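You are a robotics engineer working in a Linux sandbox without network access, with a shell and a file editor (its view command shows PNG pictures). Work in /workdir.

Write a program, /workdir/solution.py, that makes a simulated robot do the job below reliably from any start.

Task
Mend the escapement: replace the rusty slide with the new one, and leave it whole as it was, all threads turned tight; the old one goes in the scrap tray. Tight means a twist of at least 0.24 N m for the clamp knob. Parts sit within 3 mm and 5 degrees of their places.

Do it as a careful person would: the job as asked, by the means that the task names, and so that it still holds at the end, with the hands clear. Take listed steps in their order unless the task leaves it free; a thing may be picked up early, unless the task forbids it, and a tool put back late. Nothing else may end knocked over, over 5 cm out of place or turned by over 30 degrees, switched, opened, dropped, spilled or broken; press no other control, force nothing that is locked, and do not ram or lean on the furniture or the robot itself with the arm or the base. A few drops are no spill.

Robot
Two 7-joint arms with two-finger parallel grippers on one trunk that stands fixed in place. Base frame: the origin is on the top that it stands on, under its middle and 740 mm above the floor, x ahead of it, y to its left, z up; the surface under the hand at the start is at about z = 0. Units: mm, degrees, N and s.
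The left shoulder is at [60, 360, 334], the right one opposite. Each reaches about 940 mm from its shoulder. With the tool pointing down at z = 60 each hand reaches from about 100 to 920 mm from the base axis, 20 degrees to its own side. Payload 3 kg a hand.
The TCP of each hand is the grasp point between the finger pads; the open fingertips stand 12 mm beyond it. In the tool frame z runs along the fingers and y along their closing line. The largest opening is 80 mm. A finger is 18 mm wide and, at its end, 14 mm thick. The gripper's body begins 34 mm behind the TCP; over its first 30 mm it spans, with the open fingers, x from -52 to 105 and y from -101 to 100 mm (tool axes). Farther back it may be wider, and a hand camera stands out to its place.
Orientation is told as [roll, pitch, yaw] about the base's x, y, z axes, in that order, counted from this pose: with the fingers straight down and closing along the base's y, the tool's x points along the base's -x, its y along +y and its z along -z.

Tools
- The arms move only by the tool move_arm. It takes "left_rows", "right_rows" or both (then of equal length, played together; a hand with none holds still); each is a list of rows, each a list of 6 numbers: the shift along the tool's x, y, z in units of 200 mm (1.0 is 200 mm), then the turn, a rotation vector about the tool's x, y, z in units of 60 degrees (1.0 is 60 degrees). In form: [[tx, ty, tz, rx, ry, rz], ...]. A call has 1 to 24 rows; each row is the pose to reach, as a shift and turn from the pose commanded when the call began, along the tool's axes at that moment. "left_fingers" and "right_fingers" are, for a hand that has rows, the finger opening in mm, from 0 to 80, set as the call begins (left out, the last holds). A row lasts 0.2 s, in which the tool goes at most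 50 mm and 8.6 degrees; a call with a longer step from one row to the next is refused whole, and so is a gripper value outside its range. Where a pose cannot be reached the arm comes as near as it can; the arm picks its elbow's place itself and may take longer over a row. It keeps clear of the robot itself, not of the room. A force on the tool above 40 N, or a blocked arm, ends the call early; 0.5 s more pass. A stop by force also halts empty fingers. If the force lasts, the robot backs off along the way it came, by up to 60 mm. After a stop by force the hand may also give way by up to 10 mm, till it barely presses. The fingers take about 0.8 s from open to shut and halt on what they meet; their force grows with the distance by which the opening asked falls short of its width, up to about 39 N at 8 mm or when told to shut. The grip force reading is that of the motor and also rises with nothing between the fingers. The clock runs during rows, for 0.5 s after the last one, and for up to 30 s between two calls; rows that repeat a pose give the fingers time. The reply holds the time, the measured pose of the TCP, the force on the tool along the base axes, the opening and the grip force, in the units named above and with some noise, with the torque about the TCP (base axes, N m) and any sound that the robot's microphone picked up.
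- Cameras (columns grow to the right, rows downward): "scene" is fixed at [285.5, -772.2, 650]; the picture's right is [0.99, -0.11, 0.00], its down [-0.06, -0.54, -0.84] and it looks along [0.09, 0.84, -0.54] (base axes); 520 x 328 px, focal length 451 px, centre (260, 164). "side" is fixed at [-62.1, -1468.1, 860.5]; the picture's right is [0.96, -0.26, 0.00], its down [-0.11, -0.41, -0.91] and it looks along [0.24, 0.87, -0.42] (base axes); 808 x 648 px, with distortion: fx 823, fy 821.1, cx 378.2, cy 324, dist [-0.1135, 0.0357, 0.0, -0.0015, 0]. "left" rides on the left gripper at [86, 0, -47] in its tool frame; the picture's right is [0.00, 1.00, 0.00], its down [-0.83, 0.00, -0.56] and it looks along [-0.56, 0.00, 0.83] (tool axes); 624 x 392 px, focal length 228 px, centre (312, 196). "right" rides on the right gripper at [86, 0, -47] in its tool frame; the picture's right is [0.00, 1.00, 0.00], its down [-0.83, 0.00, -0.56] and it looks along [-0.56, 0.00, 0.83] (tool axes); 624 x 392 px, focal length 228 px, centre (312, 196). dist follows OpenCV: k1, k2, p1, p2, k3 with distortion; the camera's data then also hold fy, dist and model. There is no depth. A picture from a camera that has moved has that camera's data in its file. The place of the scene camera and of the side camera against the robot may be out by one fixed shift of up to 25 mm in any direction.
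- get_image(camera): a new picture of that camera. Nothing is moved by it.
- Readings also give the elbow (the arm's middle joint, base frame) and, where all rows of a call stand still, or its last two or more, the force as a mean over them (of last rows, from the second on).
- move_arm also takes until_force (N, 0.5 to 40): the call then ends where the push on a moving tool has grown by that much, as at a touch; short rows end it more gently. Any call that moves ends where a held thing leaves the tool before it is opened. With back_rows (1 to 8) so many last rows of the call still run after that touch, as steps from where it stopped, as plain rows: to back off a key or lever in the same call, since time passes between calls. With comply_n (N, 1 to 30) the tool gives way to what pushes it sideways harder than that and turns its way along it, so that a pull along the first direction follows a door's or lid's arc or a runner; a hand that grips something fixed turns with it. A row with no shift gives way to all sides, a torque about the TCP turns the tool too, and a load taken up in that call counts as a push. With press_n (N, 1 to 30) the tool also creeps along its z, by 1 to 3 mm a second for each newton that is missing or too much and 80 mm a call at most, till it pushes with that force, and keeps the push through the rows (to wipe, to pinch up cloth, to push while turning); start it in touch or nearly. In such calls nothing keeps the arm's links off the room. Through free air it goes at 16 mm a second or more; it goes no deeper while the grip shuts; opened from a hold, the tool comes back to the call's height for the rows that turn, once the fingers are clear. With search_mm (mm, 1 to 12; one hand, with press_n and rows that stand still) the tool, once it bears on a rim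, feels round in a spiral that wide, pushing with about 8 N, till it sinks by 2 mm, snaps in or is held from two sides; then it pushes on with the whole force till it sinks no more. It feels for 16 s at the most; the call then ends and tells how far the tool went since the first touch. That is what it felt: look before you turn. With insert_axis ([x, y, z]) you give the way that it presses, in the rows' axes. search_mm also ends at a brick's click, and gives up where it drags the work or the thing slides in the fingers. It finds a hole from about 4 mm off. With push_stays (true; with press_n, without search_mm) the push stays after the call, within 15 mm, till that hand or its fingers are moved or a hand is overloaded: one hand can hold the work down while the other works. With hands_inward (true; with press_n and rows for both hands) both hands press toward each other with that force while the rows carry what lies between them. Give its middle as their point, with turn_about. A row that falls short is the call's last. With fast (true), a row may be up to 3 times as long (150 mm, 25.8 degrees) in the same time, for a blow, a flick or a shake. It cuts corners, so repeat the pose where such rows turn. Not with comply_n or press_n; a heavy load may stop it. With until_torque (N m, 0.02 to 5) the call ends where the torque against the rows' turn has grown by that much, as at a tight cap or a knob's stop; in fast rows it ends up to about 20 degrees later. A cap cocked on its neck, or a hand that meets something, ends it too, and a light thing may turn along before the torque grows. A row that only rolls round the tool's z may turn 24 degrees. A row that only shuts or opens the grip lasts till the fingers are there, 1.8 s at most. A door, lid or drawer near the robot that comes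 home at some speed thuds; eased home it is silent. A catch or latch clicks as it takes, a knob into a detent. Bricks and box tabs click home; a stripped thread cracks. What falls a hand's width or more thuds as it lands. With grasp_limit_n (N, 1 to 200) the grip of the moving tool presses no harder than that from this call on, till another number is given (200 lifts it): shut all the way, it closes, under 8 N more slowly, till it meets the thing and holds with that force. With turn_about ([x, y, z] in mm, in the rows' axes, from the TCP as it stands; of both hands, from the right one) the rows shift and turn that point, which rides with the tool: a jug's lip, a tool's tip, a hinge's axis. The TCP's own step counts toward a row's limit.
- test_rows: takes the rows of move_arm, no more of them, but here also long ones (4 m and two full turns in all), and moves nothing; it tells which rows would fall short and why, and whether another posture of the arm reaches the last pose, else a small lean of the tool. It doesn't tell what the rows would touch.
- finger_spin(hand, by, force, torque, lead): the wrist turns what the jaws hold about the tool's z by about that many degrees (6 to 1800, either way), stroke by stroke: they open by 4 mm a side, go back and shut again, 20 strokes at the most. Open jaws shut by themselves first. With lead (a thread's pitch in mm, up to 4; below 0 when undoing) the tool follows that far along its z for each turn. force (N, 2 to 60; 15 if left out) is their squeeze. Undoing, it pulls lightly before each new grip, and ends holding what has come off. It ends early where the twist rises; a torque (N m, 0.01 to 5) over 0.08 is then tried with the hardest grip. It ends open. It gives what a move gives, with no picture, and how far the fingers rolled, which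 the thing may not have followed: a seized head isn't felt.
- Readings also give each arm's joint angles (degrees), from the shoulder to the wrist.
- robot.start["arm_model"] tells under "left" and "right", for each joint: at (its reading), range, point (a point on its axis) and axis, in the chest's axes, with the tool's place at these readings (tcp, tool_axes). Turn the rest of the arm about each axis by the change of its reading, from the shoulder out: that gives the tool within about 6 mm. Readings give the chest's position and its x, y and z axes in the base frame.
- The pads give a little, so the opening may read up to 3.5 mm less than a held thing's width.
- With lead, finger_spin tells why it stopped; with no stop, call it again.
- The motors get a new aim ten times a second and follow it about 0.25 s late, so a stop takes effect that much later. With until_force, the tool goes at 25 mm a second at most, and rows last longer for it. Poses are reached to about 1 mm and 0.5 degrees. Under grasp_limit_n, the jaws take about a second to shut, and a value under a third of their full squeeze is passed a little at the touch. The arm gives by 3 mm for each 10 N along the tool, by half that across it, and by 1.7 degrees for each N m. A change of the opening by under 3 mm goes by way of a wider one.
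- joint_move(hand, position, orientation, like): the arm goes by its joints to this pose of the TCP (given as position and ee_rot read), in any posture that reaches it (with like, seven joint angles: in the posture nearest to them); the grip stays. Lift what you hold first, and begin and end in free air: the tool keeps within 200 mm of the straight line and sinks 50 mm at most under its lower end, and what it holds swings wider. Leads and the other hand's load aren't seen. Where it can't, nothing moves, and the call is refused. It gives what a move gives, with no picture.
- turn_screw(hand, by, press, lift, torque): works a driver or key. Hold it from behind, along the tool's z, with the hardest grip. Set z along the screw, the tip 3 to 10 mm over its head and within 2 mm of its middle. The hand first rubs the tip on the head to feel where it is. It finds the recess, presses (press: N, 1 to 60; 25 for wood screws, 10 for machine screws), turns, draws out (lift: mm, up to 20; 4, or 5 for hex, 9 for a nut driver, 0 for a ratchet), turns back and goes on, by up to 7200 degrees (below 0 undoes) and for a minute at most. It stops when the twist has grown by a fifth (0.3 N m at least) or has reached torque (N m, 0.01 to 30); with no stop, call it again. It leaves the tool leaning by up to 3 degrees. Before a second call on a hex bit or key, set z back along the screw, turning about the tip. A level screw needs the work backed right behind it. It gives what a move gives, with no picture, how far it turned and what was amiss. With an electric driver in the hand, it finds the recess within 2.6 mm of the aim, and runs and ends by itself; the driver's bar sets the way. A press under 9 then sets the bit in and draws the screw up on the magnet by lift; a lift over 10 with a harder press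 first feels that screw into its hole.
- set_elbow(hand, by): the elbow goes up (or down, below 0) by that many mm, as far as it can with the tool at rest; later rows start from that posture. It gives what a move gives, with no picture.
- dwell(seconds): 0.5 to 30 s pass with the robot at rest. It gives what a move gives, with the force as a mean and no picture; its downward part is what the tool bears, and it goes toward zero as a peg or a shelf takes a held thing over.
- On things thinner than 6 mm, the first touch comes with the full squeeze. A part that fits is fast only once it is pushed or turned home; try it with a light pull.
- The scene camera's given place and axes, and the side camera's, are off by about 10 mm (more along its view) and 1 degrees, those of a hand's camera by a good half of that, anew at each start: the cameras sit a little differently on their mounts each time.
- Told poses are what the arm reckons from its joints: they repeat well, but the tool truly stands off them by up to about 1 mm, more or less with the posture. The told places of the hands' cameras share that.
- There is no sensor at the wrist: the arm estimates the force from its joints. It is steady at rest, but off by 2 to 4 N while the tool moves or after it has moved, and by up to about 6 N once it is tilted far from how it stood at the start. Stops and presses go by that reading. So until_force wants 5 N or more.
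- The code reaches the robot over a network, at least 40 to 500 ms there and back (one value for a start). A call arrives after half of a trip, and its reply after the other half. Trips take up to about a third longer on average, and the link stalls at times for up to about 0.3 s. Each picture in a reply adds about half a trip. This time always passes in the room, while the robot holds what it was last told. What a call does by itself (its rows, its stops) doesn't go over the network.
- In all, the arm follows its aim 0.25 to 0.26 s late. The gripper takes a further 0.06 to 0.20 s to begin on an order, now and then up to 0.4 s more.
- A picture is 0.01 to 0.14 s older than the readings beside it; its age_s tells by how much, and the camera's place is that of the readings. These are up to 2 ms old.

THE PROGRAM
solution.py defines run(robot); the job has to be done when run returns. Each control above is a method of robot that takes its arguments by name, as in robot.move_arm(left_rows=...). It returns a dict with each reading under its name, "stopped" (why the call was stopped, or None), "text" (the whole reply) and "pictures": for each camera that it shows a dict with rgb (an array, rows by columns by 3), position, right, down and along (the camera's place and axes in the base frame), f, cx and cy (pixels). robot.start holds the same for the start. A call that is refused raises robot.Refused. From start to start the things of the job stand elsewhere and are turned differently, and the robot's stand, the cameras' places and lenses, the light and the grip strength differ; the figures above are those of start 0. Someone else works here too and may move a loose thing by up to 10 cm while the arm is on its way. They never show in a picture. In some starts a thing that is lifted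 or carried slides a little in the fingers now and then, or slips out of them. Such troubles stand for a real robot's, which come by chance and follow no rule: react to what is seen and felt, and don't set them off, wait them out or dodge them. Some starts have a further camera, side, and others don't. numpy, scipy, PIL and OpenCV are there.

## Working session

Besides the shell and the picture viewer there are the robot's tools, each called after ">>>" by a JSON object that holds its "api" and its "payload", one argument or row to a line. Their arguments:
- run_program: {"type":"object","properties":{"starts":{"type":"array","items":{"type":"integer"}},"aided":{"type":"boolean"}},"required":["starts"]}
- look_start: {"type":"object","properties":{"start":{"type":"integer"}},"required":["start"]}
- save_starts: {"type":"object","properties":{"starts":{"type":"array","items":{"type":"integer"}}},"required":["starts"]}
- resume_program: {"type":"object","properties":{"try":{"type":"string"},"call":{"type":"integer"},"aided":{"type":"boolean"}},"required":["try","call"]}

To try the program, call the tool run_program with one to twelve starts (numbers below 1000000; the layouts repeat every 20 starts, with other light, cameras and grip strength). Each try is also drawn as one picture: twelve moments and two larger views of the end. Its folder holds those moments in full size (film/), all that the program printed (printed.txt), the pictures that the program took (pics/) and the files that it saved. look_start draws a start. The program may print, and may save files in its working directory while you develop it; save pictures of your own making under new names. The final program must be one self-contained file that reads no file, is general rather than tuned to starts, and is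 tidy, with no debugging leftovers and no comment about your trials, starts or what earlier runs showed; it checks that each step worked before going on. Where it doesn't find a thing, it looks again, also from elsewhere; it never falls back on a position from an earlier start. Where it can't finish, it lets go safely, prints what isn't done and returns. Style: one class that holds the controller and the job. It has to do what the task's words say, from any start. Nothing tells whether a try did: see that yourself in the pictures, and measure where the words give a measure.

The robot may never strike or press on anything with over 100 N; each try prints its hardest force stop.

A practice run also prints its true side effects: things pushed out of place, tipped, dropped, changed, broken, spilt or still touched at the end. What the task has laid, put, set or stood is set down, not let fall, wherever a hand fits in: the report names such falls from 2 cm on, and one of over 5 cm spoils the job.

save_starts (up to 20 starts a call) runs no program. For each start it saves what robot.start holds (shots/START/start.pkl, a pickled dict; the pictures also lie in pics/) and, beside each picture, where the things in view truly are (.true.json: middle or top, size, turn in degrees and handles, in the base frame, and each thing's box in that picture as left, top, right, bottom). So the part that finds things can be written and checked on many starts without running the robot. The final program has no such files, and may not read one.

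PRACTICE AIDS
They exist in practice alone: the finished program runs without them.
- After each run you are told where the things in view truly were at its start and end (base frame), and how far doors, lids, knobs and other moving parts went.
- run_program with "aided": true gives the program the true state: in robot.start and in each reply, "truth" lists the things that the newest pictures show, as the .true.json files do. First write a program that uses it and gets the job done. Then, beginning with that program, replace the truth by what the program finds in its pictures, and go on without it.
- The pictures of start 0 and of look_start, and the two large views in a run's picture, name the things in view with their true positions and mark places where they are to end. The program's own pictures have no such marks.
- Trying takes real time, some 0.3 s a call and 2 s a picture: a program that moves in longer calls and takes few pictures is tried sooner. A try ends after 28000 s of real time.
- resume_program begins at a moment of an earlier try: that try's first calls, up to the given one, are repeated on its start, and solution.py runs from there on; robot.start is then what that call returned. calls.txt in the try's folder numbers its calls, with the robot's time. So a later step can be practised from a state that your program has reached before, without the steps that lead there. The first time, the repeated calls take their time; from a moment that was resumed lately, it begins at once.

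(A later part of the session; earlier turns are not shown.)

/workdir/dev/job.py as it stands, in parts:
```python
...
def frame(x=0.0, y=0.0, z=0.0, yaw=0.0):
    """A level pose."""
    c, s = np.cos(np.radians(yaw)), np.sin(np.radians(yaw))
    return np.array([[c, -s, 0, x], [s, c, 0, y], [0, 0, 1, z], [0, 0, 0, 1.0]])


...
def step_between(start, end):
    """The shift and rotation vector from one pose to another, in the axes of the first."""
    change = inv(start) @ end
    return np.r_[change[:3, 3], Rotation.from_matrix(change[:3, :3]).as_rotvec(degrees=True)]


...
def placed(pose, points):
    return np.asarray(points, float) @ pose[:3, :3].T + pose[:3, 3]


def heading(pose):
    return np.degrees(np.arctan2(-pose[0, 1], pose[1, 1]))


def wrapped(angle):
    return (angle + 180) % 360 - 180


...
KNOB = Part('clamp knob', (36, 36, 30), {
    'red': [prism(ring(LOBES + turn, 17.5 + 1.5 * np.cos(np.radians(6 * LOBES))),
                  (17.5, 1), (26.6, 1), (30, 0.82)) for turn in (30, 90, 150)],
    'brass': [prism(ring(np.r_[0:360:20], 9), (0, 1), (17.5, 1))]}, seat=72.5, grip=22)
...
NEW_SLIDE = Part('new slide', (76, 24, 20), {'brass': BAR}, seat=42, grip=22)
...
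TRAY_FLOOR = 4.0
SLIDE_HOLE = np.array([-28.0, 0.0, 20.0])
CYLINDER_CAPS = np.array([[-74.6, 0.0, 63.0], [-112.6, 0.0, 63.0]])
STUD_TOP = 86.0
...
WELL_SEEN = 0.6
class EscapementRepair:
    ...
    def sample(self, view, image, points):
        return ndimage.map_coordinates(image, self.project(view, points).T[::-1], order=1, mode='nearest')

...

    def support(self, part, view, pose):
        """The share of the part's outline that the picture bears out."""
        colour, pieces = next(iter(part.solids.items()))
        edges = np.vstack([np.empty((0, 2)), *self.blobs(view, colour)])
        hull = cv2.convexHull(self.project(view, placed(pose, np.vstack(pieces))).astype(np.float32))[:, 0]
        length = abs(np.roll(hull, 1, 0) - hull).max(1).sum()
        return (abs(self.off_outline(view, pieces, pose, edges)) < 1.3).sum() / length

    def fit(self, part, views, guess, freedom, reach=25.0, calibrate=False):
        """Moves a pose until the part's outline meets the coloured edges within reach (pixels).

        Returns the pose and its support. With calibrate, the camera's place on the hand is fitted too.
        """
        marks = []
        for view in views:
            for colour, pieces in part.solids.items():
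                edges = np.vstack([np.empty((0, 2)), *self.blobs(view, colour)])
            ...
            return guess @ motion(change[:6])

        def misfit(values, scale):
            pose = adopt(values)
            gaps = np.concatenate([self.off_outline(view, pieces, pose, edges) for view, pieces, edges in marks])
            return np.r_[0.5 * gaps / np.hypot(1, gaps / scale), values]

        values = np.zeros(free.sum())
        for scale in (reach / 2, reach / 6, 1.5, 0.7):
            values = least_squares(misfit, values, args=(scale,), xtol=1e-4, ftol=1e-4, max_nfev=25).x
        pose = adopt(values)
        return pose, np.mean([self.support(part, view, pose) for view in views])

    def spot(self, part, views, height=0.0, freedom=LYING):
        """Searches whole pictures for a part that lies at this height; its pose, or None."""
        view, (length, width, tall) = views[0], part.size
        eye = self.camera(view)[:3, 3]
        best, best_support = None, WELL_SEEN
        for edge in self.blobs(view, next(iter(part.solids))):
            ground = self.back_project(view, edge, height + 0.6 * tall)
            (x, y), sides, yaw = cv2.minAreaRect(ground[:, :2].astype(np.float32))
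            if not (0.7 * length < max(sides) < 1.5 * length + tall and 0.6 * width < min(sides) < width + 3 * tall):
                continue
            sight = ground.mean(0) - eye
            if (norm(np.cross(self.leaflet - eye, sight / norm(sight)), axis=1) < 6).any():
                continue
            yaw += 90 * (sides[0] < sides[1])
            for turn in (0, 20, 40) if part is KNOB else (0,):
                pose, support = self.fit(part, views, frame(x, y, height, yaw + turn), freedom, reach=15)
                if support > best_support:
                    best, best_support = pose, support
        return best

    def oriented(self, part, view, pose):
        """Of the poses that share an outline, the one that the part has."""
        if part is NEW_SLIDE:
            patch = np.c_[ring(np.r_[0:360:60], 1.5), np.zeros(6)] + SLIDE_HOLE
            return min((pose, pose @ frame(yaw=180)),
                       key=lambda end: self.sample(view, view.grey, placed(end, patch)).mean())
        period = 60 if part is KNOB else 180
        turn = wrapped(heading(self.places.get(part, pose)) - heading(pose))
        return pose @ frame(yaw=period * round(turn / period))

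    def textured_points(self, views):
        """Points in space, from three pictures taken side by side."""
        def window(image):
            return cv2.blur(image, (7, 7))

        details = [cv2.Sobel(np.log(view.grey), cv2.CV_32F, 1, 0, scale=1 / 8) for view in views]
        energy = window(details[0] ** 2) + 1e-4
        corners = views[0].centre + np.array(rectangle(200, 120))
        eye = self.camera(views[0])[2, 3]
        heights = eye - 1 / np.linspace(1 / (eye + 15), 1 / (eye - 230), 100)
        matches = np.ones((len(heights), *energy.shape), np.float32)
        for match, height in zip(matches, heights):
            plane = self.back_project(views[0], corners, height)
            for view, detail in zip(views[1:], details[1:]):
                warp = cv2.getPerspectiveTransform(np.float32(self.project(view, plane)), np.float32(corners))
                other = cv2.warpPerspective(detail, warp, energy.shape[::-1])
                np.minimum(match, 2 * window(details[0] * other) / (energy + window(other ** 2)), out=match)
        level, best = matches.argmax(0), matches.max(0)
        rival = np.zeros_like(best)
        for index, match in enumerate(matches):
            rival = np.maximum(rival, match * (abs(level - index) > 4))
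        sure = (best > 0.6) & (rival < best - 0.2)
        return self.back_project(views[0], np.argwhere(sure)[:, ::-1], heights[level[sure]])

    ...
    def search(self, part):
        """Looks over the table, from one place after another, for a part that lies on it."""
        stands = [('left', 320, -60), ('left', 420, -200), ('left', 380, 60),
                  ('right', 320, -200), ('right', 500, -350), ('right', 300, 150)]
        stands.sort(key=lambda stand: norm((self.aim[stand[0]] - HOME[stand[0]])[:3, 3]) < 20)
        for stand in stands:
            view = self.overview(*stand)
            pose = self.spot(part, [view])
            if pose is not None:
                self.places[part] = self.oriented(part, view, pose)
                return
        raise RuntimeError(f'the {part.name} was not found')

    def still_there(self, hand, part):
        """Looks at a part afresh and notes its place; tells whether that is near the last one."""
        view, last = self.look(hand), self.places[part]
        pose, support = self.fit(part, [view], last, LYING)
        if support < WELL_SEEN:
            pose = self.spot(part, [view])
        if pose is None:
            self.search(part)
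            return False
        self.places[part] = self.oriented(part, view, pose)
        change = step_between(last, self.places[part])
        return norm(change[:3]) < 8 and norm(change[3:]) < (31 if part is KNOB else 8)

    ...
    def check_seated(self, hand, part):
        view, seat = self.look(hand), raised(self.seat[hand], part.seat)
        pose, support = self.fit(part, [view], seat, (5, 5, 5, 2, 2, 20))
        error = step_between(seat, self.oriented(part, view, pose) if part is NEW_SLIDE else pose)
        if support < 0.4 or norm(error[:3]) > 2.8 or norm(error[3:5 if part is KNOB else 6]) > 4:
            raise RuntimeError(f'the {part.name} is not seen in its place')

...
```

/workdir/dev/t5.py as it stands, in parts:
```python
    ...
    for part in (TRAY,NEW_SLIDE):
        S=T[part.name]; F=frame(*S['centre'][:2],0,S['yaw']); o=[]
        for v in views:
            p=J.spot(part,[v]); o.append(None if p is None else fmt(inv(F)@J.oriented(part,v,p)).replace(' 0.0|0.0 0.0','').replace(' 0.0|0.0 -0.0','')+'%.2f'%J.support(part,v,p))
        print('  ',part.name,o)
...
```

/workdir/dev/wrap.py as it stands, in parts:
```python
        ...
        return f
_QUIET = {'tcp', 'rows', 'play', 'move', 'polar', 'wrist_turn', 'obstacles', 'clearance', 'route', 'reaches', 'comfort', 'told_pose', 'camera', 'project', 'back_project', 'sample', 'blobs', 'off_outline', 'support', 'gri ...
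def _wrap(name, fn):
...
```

View /workdir/v/m.png

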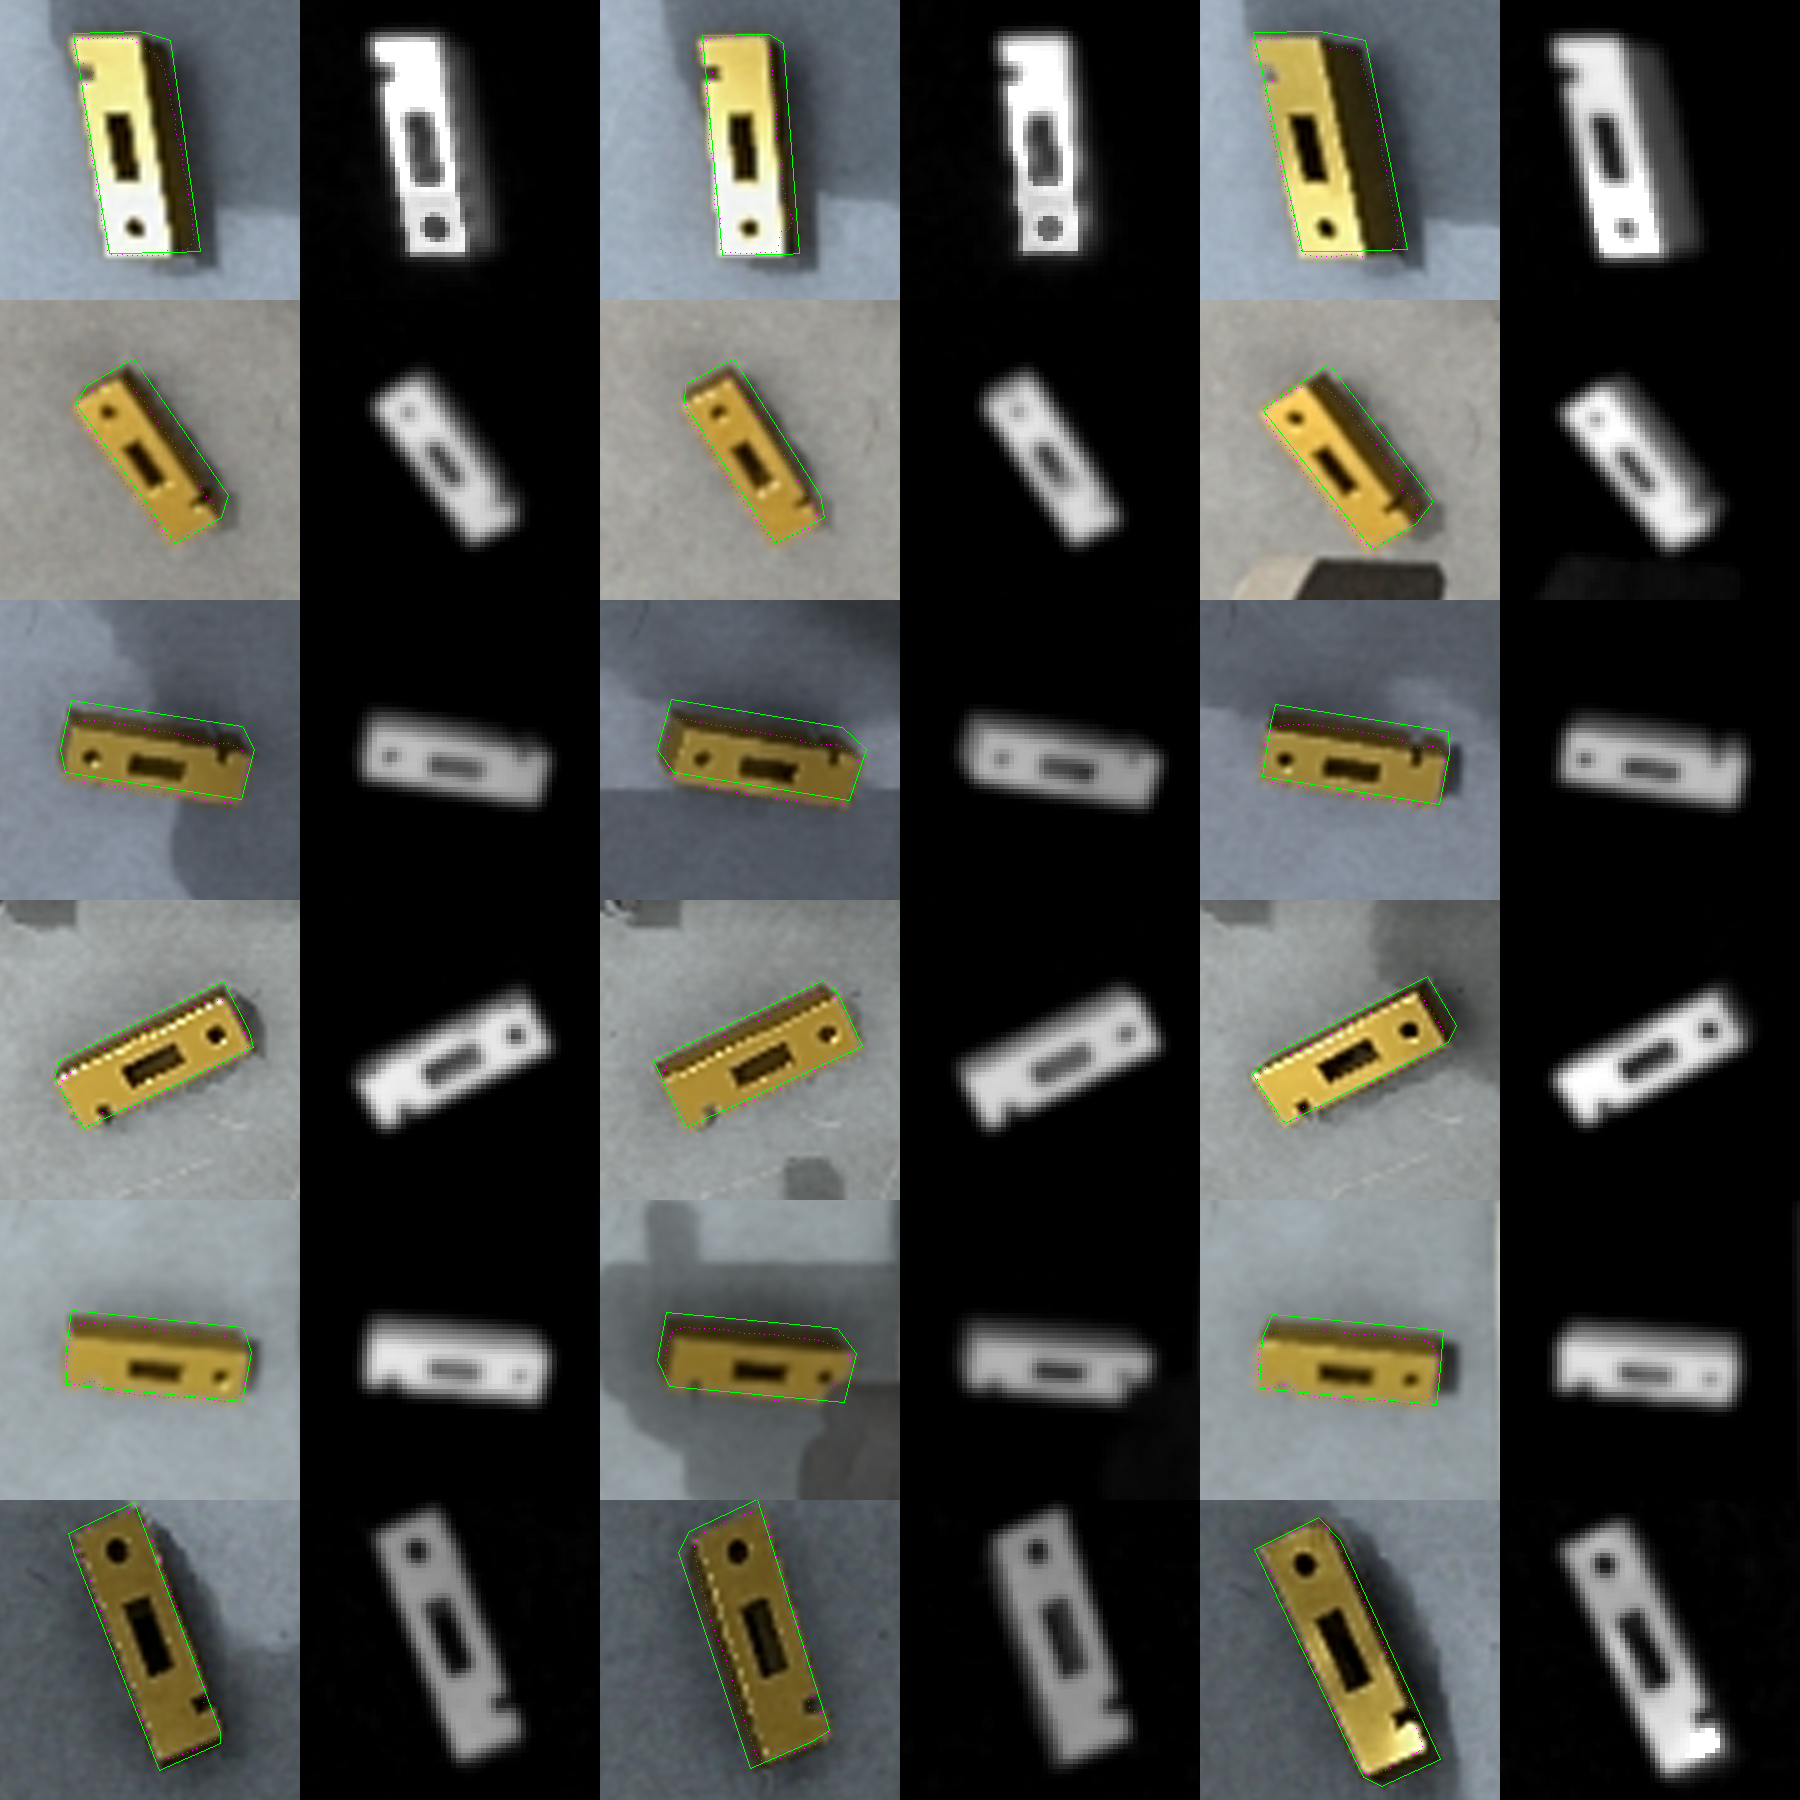

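```bash
cd /workdir/dev && python3 - <<'E'
s=open('job.py').read()
def rep(a,b,n=1):
    global s
    assert s.count(a)>=1,a
    s=s.replace(a,b)
rep("SLIDE_HOLE = np.array([-28.0, 0.0, 20.0])\n","")
rep('''    def support(self, part, view, pose):''','''    def support(self, part, view, pose, grain=0.7):''')
rep("edges)) < 1.3).sum() / length","edges)) < max(1.3, grain)).sum() / length")
rep("reach=25.0, calibrate=False):","reach=25.0, grain=0.7, calibrate=False):")
rep("for scale in (reach / 2, reach / 6, 1.5, 0.7):","for scale in np.geomspace(reach / 2, grain, 4):")
rep("self.support(part, view, pose) for view in views","self.support(part, view, pose, grain) for view in views")
rep('''            sight = ground.mean(0) - eye
            if (norm(np.cross(self.leaflet - eye, sight / norm(sight)), axis=1) < 6).any():
                continue
''','''            sight = ground.mean(0) - eye
            on_leaflet = (norm(np.cross(self.leaflet - eye, sight / norm(sight)), axis=1) < 6).any()
            if on_leaflet or not (60 < x < 680 and abs(y) < 560):
                continue
''')
rep('''freedom, reach=15)
                if support > best_support:
                    best, best_support = pose, support
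        return best
''','''freedom, 15, grain=2.5)
                pose = self.oriented(part, view, pose) if support > best_support else None
                if pose is not None:
                    best, best_support = pose, support
        return best
''')
a=s.index("    def oriented("); b=s.index("    def textured_points")
s=s[:a]+'''    def markings(self, part, view, pose):
        """How well a slide's slot, hole and notch show on its top; for it as posed, and turned round."""
        x, y = np.mgrid[-34:35:2, -10:11:2]
        cut = ((abs(x) < 12) & (abs(y) < 5)) | (np.hypot(x + 28, y) < 4) | ((abs(x - 26) < 3) & (y > 7))
        patterns = np.array([cut.ravel(), cut[::-1, ::-1].ravel()]) - cut.mean()
        top = np.c_[x.ravel(), y.ravel(), np.full(x.size, 20)]
        strength, scores = view.colours[next(iter(part.solids))][1], []
        for dx, dy, yaw in np.mgrid[-4:5:2, -4:5:2, -4:5:4].reshape(3, -1).T:
            level = self.sample(view, strength, placed(pose @ frame(dx, dy, 0, yaw), top)).reshape(x.shape)
            faint = (level / np.maximum(level.max(1, keepdims=True), 1)).ravel()
            scores.append(-patterns @ faint / (norm(patterns[0]) * norm(faint - faint.mean()) + 1e-6))
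        return np.max(scores, axis=0)

    def oriented(self, part, view, pose):
        """Of the poses that share an outline, the one that the part has; None if it has none of them."""
        if part is NEW_SLIDE:
            scores = self.markings(part, view, pose)
            return pose @ frame(yaw=180 * scores.argmax()) if scores.max() > 0.45 else None
        period = 60 if part is KNOB else 180
        turn = wrapped(heading(self.places.get(part, pose)) - heading(pose))
        return pose @ frame(yaw=period * round(turn / period))

'''+s[b:]
rep("self.places[part] = self.oriented(part, view, pose)\n                return","self.places[part] = pose\n                return")
rep('''        if support < WELL_SEEN:
            pose = self.spot(part, [view])
        if pose is None:
            self.search(part)
            return False
        self.places[part] = self.oriented(part, view, pose)
''','''        pose = self.oriented(part, view, pose) if support > WELL_SEEN else None
        if pose is None:
            pose = self.spot(part, [view])
        if pose is None:
            self.search(part)
            return False
        self.places[part] = pose
''')
rep("                    self.places[part] = self.oriented(part, view, pose)\n                    break","                    self.places[part] = pose\n                    break")
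rep("error = step_between(seat, self.oriented(part, view, pose) if part is NEW_SLIDE else pose)","error = step_between(seat, pose)")
open('job.py','w').write(s)
s=open('t5.py').read()
s=s.replace("        S=T[part.name]","        if part.name not in T: continue\n        S=T[part.name]").replace("J.oriented(part,v,p)","p").replace("'%.2f'%J.support(part,v,p)","'%.2f'%J.support(part,v,p,2.5)+(str(J.markings(part,v,p)) if part is NEW_SLIDE else '')")
open('t5.py','w').write(s)
E
sed -i "s/'darkness'/'markings'/" wrap.py; time python3 t5.py | grep -v -e left -e right
```

```text
14 <0.8 -0.5 0.0|0.0 0.0 0.2>
   leaflet [-103.8  -220.22    6.95] [ 93.13 222.99 270.  ] ridge at 46.0 stud gap [-195. -329.    0.]
   scrap tray ['<0.0 -1.1 -179.8>0.97', '<-0.3 -1.9 -179.7>0.94', '<0.4 0.1 -179.8>0.77']
   new slide ['<-1.5 1.3 0.9>0.90[0.82 0.58]', '<-0.2 2.3 2.1>0.89[0.78 0.6 ]', '<-2.1 1.6 0.1>0.90[0.84 0.6 ]']
   others [['None', 'None', 'None'], ['<236.1 -126.4 0.0|0.0 0.0 150.6>', '<235.1 -101.5 0.0|0.0 0.0 93.7>', '<237.6 -150.5 0.0|0.0 0.0 148.1>'], ['None', 'None', 'None']] 3.7
21 <-0.0 2.3 0.0|0.0 0.0 -0.9>
   leaflet [-104.3  -225.3     6.81] [106.68 211.4  270.  ] ridge at 53.0 stud gap [-203. -299.    0.]
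   scrap tray ['<0.2 2.9 179.6>0.97', '<-0.5 4.2 179.1>0.80', '<-0.1 1.7 179.4>0.75']
   new slide [None, '<0.6 0.9 -0.8>0.93[0.76 0.51]', '<2.6 2.0 -0.4>0.89[0.81 0.57]']
   others [['None', 'None', 'None'], ['<298.5 -128.7 0.0|0.0 0.0 148.5>', '<299.5 -103.4 0.0|0.0 0.0 143.5>', '<295.8 -153.0 0.0|0.0 0.0 94.3>'], ['None', 'None', 'None']] 3.8
22 <-4.4 -1.2 0.0|0.0 0.0 0.2>
   leaflet [-103.54 -210.32    6.73] [100.33 229.75 270.  ] ridge at 53.0 stud gap [-188. -319.    0.]
   scrap tray ['<-0.1 1.7 -180.0>0.96', '<-0.4 2.8 -180.0>0.95', '<1.1 1.5 -179.8>0.93']
   new slide ['<2.4 -5.0 -3.2>0.88[0.7  0.58]', '<2.8 -3.0 -1.2>0.90[0.69 0.58]', '<0.8 -4.5 -0.6>0.93[0.7  0.61]']
   others [['None', 'None', 'None'], ['<358.6 -67.5 0.0|0.0 0.0 137.2>', '<358.1 -43.3 0.0|0.0 0.0 84.2>', '<357.6 -91.5 0.0|0.0 0.0 92.1>'], ['<352.7 -59.2 0.0|0.0 0.0 90.1>', '<353.0 -56.8 0.0|0.0 0.0 91.3>', 'None']] 3.4
29 <1.9 13.9 0.0|0.0 0.0 0.0>
   leaflet [-103.18 -213.7     7.04] [106.76 223.5  270.  ] ridge at 46.0 stud gap [-330. -204.    0.]
   scrap tray ['<-1.0 3.8 179.8>0.93', '<-3.7 4.5 179.5>0.69', '<-0.6 3.3 179.5>0.82']
   new slide ['<1.0 -6.0 -3.6>0.91[0.76 0.57]', '<1.9 -6.3 -1.8>0.93[0.75 0.65]', '<-1.2 -4.8 -2.6>0.90[0.75 0.58]']
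   others [['None', 'None', 'None'], ['<303.6 51.7 0.0|0.0 0.0 86.4>', '<301.9 77.1 0.0|0.0 0.0 78.4>', '<301.3 26.6 0.0|0.0 0.0 149.9>'], ['None', '<299.0 57.4 0.0|0.0 0.0 91.1>', 'None']] 3.9
32 <2.4 5.8 0.0|0.0 0.0 0.1>
   leaflet [-103.59 -223.78    6.74] [ 97.45 217.58 270.  ] ridge at 50.0 stud gap [-281. -221.    0.]
   new slide ['<-1.9 1.5 1.8>0.89[0.82 0.62]', '<-2.1 0.3 -0.6>0.96[0.85 0.66]', '<-2.1 0.1 -1.1>0.93[0.84 0.62]']
   others [['None', 'None', 'None'], ['<238.7 53.7 0.0|0.0 0.0 159.5>', '<237.0 77.1 0.0|0.0 0.0 93.1>', '<238.8 28.1 0.0|0.0 0.0 -1.0>'], ['None', 'None', 'None']] 4.5
36 <0.8 -3.0 0.0|0.0 0.0 0.2>
   leaflet [-104.82 -209.11    6.75] [ 98.53 231.19 270.  ] ridge at 51.0 stud gap [-180. -363.    0.]
   scrap tray ['<0.4 -0.5 179.7>0.94', '<-0.3 0.2 179.7>0.87', '<0.8 0.2 179.7>0.74']
   new slide ['<1.1 2.4 0.1>0.91[0.87 0.63]', '<0.3 2.6 -0.4>0.92[0.86 0.63]', '<5.3 2.1 1.0>0.93[0.86 0.65]']
   others [['None', 'None', 'None'], ['<299.0 -127.8 0.0|0.0 0.0 -148.9>', '<297.5 -102.2 0.0|0.0 0.0 140.1>', '<296.5 -154.7 0.0|0.0 0.0 160.5>'], ['None', 'None', 'None']] 3.7
38 <3.8 -6.1 0.0|0.0 0.0 0.5>
   leaflet [-108.98 -219.04    6.24] [ 97.13 219.98 270.  ] ridge at 64.0 stud gap [-220. -258.    0.]
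   scrap tray ['<0.7 2.0 -179.9>0.86', '<0.5 0.8 179.9>0.95', '<1.8 1.0 179.8>0.92']
   new slide ['<0.1 3.0 -0.7>0.89[0.61 0.46]', '<-2.6 4.0 -4.7>0.83[0.57 0.43]', '<1.1 3.5 1.3>0.86[0.63 0.47]']
   others [['None', 'None', 'None'], ['<356.0 -7.6 0.0|0.0 0.0 83.5>', '<356.2 15.2 0.0|0.0 0.0 64.4>', '<359.5 -33.5 0.0|0.0 0.0 152.5>'], ['None', 'None', '<352.3 -23.1 0.0|0.0 0.0 89.5>']] 3.5
39 <5.1 8.0 0.0|0.0 0.0 0.1>
   leaflet [-103.95 -213.01    6.63] [105.36 224.49 270.  ] ridge at 61.0 stud gap [-245. -393.    0.]
   scrap tray ['<-1.3 2.7 179.6>0.93', '<-1.6 4.2 179.2>0.91', '<-0.5 2.6 -179.8>0.95']
   new slide ['<-0.1 0.9 -0.8>0.93[0.89 0.68]', '<1.8 1.8 -1.5>0.93[0.9  0.67]', '<-4.4 -0.5 0.5>0.88[0.85 0.65]']
   others [['None', 'None', 'None'], ['<299.2 -6.0 0.0|0.0 0.0 32.1>', '<300.0 17.7 0.0|0.0 0.0 90.5>', '<301.9 -32.5 0.0|0.0 0.0 148.7>'], ['None', 'None', 'None']] 3.8
real	0m31.554s
user	0m30.363s
sys	0m2.743s
```

```bash
cd /workdir && cat dev/job.py dev/wrap.py > solution.py && python3 -c "import solution" && rm -f log.txt
```

```text
(no output)
```

>>> {"api": "run_program", "payload": {
  "starts": [0,1,2,9],
  "aided": true
}}

```text
start 0: the program ran to its end; ended at 307 s after 177 calls; force stops 0; side effects: none; picture: runs/013_start0/film.png
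truly, at the start (base frame, mm): new slide middle [241.0, -173.0, 10.0], turned 3.0 degrees; cover plate middle [240.0, -20.0, 68.0], turned -90.0 degrees; clamp knob middle [240.0, -20.0, 87.0], turned -90.0 degrees; scrap tray top [210.0, 260.0, 4.0], turned -90.0 degrees; leaflet middle [447.0, 195.0, 133.0], turned -74.0 degrees; scrap tray middle [210.0, 260.0, 15.0], turned -90.0 degrees
truly, at the end (base frame, mm): new slide middle [180.0, -210.0, 10.0], turned 0.0 degrees; cover plate middle [300.0, -271.0, 5.0], turned -90.0 degrees; clamp knob middle [388.0, -178.0, 15.0], turned 73.0 degrees; rusty slide middle [213.0, 246.0, 14.0], turned -30.0 degrees; scrap tray top [210.0, 260.0, 4.0], turned -90.0 degrees
eld else 48.0, **options)
    ~~~~~~~^^^^^^^^^^^^^^^^^^^^^^^^^^^^^^^^^^^^^^^^^^^^^^^^^^^^^^^^^^^^^^^^^^^^^^^^^^^^^^
  File "solution.py", line 187, in go
    raise RuntimeError(f'the {hand} hand did not arrive ({stopped or "out of reach"})')
RuntimeError: the left hand did not arrive (out of reach)

t 307.3 calls 177

start 1: the program ran to its end; ended at 241 s after 132 calls; force stops 0; side effects: esc cover is still touched; picture: runs/013_start1/film.png
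truly, at the start (base frame, mm): new slide middle [279.0, -323.0, 10.0], turned 171.0 degrees; cover plate middle [290.0, -120.0, 68.0], turned -90.0 degrees; clamp knob middle [290.0, -120.0, 87.0], turned -90.0 degrees; rusty slide middle [290.0, -120.0, 52.0], turned -90.0 degrees; scrap tray top [260.0, 160.0, 4.0], turned -90.0 degrees; leaflet middle [542.0, 139.0, 133.0], turned -100.0 degrees
truly, at the end (base frame, mm): new slide middle [279.0, -323.0, 10.0], turned 171.0 degrees; cover plate middle [290.0, -120.0, 101.0], turned -90.0 degrees; clamp knob middle [449.0, -241.0, 15.0], turned 119.0 degrees; rusty slide middle [290.0, -120.0, 52.0], turned -90.0 degrees; scrap tray top [260.0, 160.0, 4.0], turned -90.0 degrees; scrap tray middle [260.0, 160.0, 15.0], turned -90.0 degrees; leaflet middle [542.0, 139.0, 133.0], turned -100.0 degrees
^^^^^^^^^
  File "solution.py", line 935, in g
    try: r = fn(self, *a, **k)
             ~~^^^^^^^^^^^^^^^
  File "solution.py", line 684, in carry_over
    raise RuntimeError(f'there is no place in reach for the {self.held.part.name}')
RuntimeError: there is no place in reach for the cover plate

t 240.8 calls 132

start 2: the program ran to its end; ended at 199 s after 121 calls; force stops 0; side effects: esc knob is still touched; picture: runs/013_start2/film.png
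truly, at the start (base frame, mm): new slide middle [475.0, -187.0, 10.0], turned 31.0 degrees; cover plate middle [340.0, -70.0, 68.0], turned -90.0 degrees; clamp knob middle [340.0, -70.0, 87.0], turned -90.0 degrees; scrap tray top [310.0, 210.0, 4.0], turned -90.0 degrees; leaflet middle [528.0, 249.0, 133.0], turned -90.0 degrees; scrap tray middle [310.0, 210.0, 15.0], turned -90.0 degrees
truly, at the end (base frame, mm): new slide middle [475.0, -187.0, 10.0], turned 31.0 degrees; cover plate middle [340.0, -70.0, 68.0], turned -90.0 degrees; clamp knob middle [182.0, -150.0, 59.0], turned 117.0 degrees; scrap tray top [310.0, 210.0, 4.0], turned -90.0 degrees; scrap tray middle [310.0, 210.0, 15.0], turned -90.0 degrees
old()
    ~~~~~~~~~~~~~^^
  File "solution.py", line 935, in g
    try: r = fn(self, *a, **k)
             ~~^^^^^^^^^^^^^^^
  File "solution.py", line 614, in see_hold
    raise RuntimeError(f'the {held.part.name} is not seen in the fingers')
RuntimeError: the clamp knob is not seen in the fingers

t 198.8 calls 121

start 9: the program ran to its end; ended at 255 s after 135 calls; force stops 0; side effects: none; picture: runs/013_start9/film.png
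truly, at the start (base frame, mm): new slide middle [478.0, 17.0, 10.0], turned 80.0 degrees; cover plate middle [290.0, 30.0, 68.0], turned -90.0 degrees; clamp knob middle [290.0, 30.0, 87.0], turned -90.0 degrees; rusty slide middle [290.0, 30.0, 52.0], turned -90.0 degrees; scrap tray top [260.0, 310.0, 4.0], turned -90.0 degrees; leaflet middle [546.0, 322.0, 133.0], turned -73.0 degrees; scrap tray middle [260.0, 310.0, 15.0], turned -90.0 degrees
truly, at the end (base frame, mm): new slide middle [478.0, 17.0, 10.0], turned 80.0 degrees; cover plate middle [418.0, -149.0, 5.0], turned -133.0 degrees; clamp knob middle [297.0, -179.0, 15.0], turned 75.0 degrees; rusty slide middle [290.0, 30.0, 52.0], turned -90.0 degrees; scrap tray top [260.0, 310.0, 4.0], turned -90.0 degrees
^^^^^^^^^^^^^^^^^^^^^^^^^
  File "solution.py", line 187, in go
    raise RuntimeError(f'the {hand} hand did not arrive ({stopped or "out of reach"})')
RuntimeError: the left hand did not arrive (stopped in row 3 (left hand): the held thing left the tool; the commanded pose is now the measured one)

t 255.3 calls 135
```

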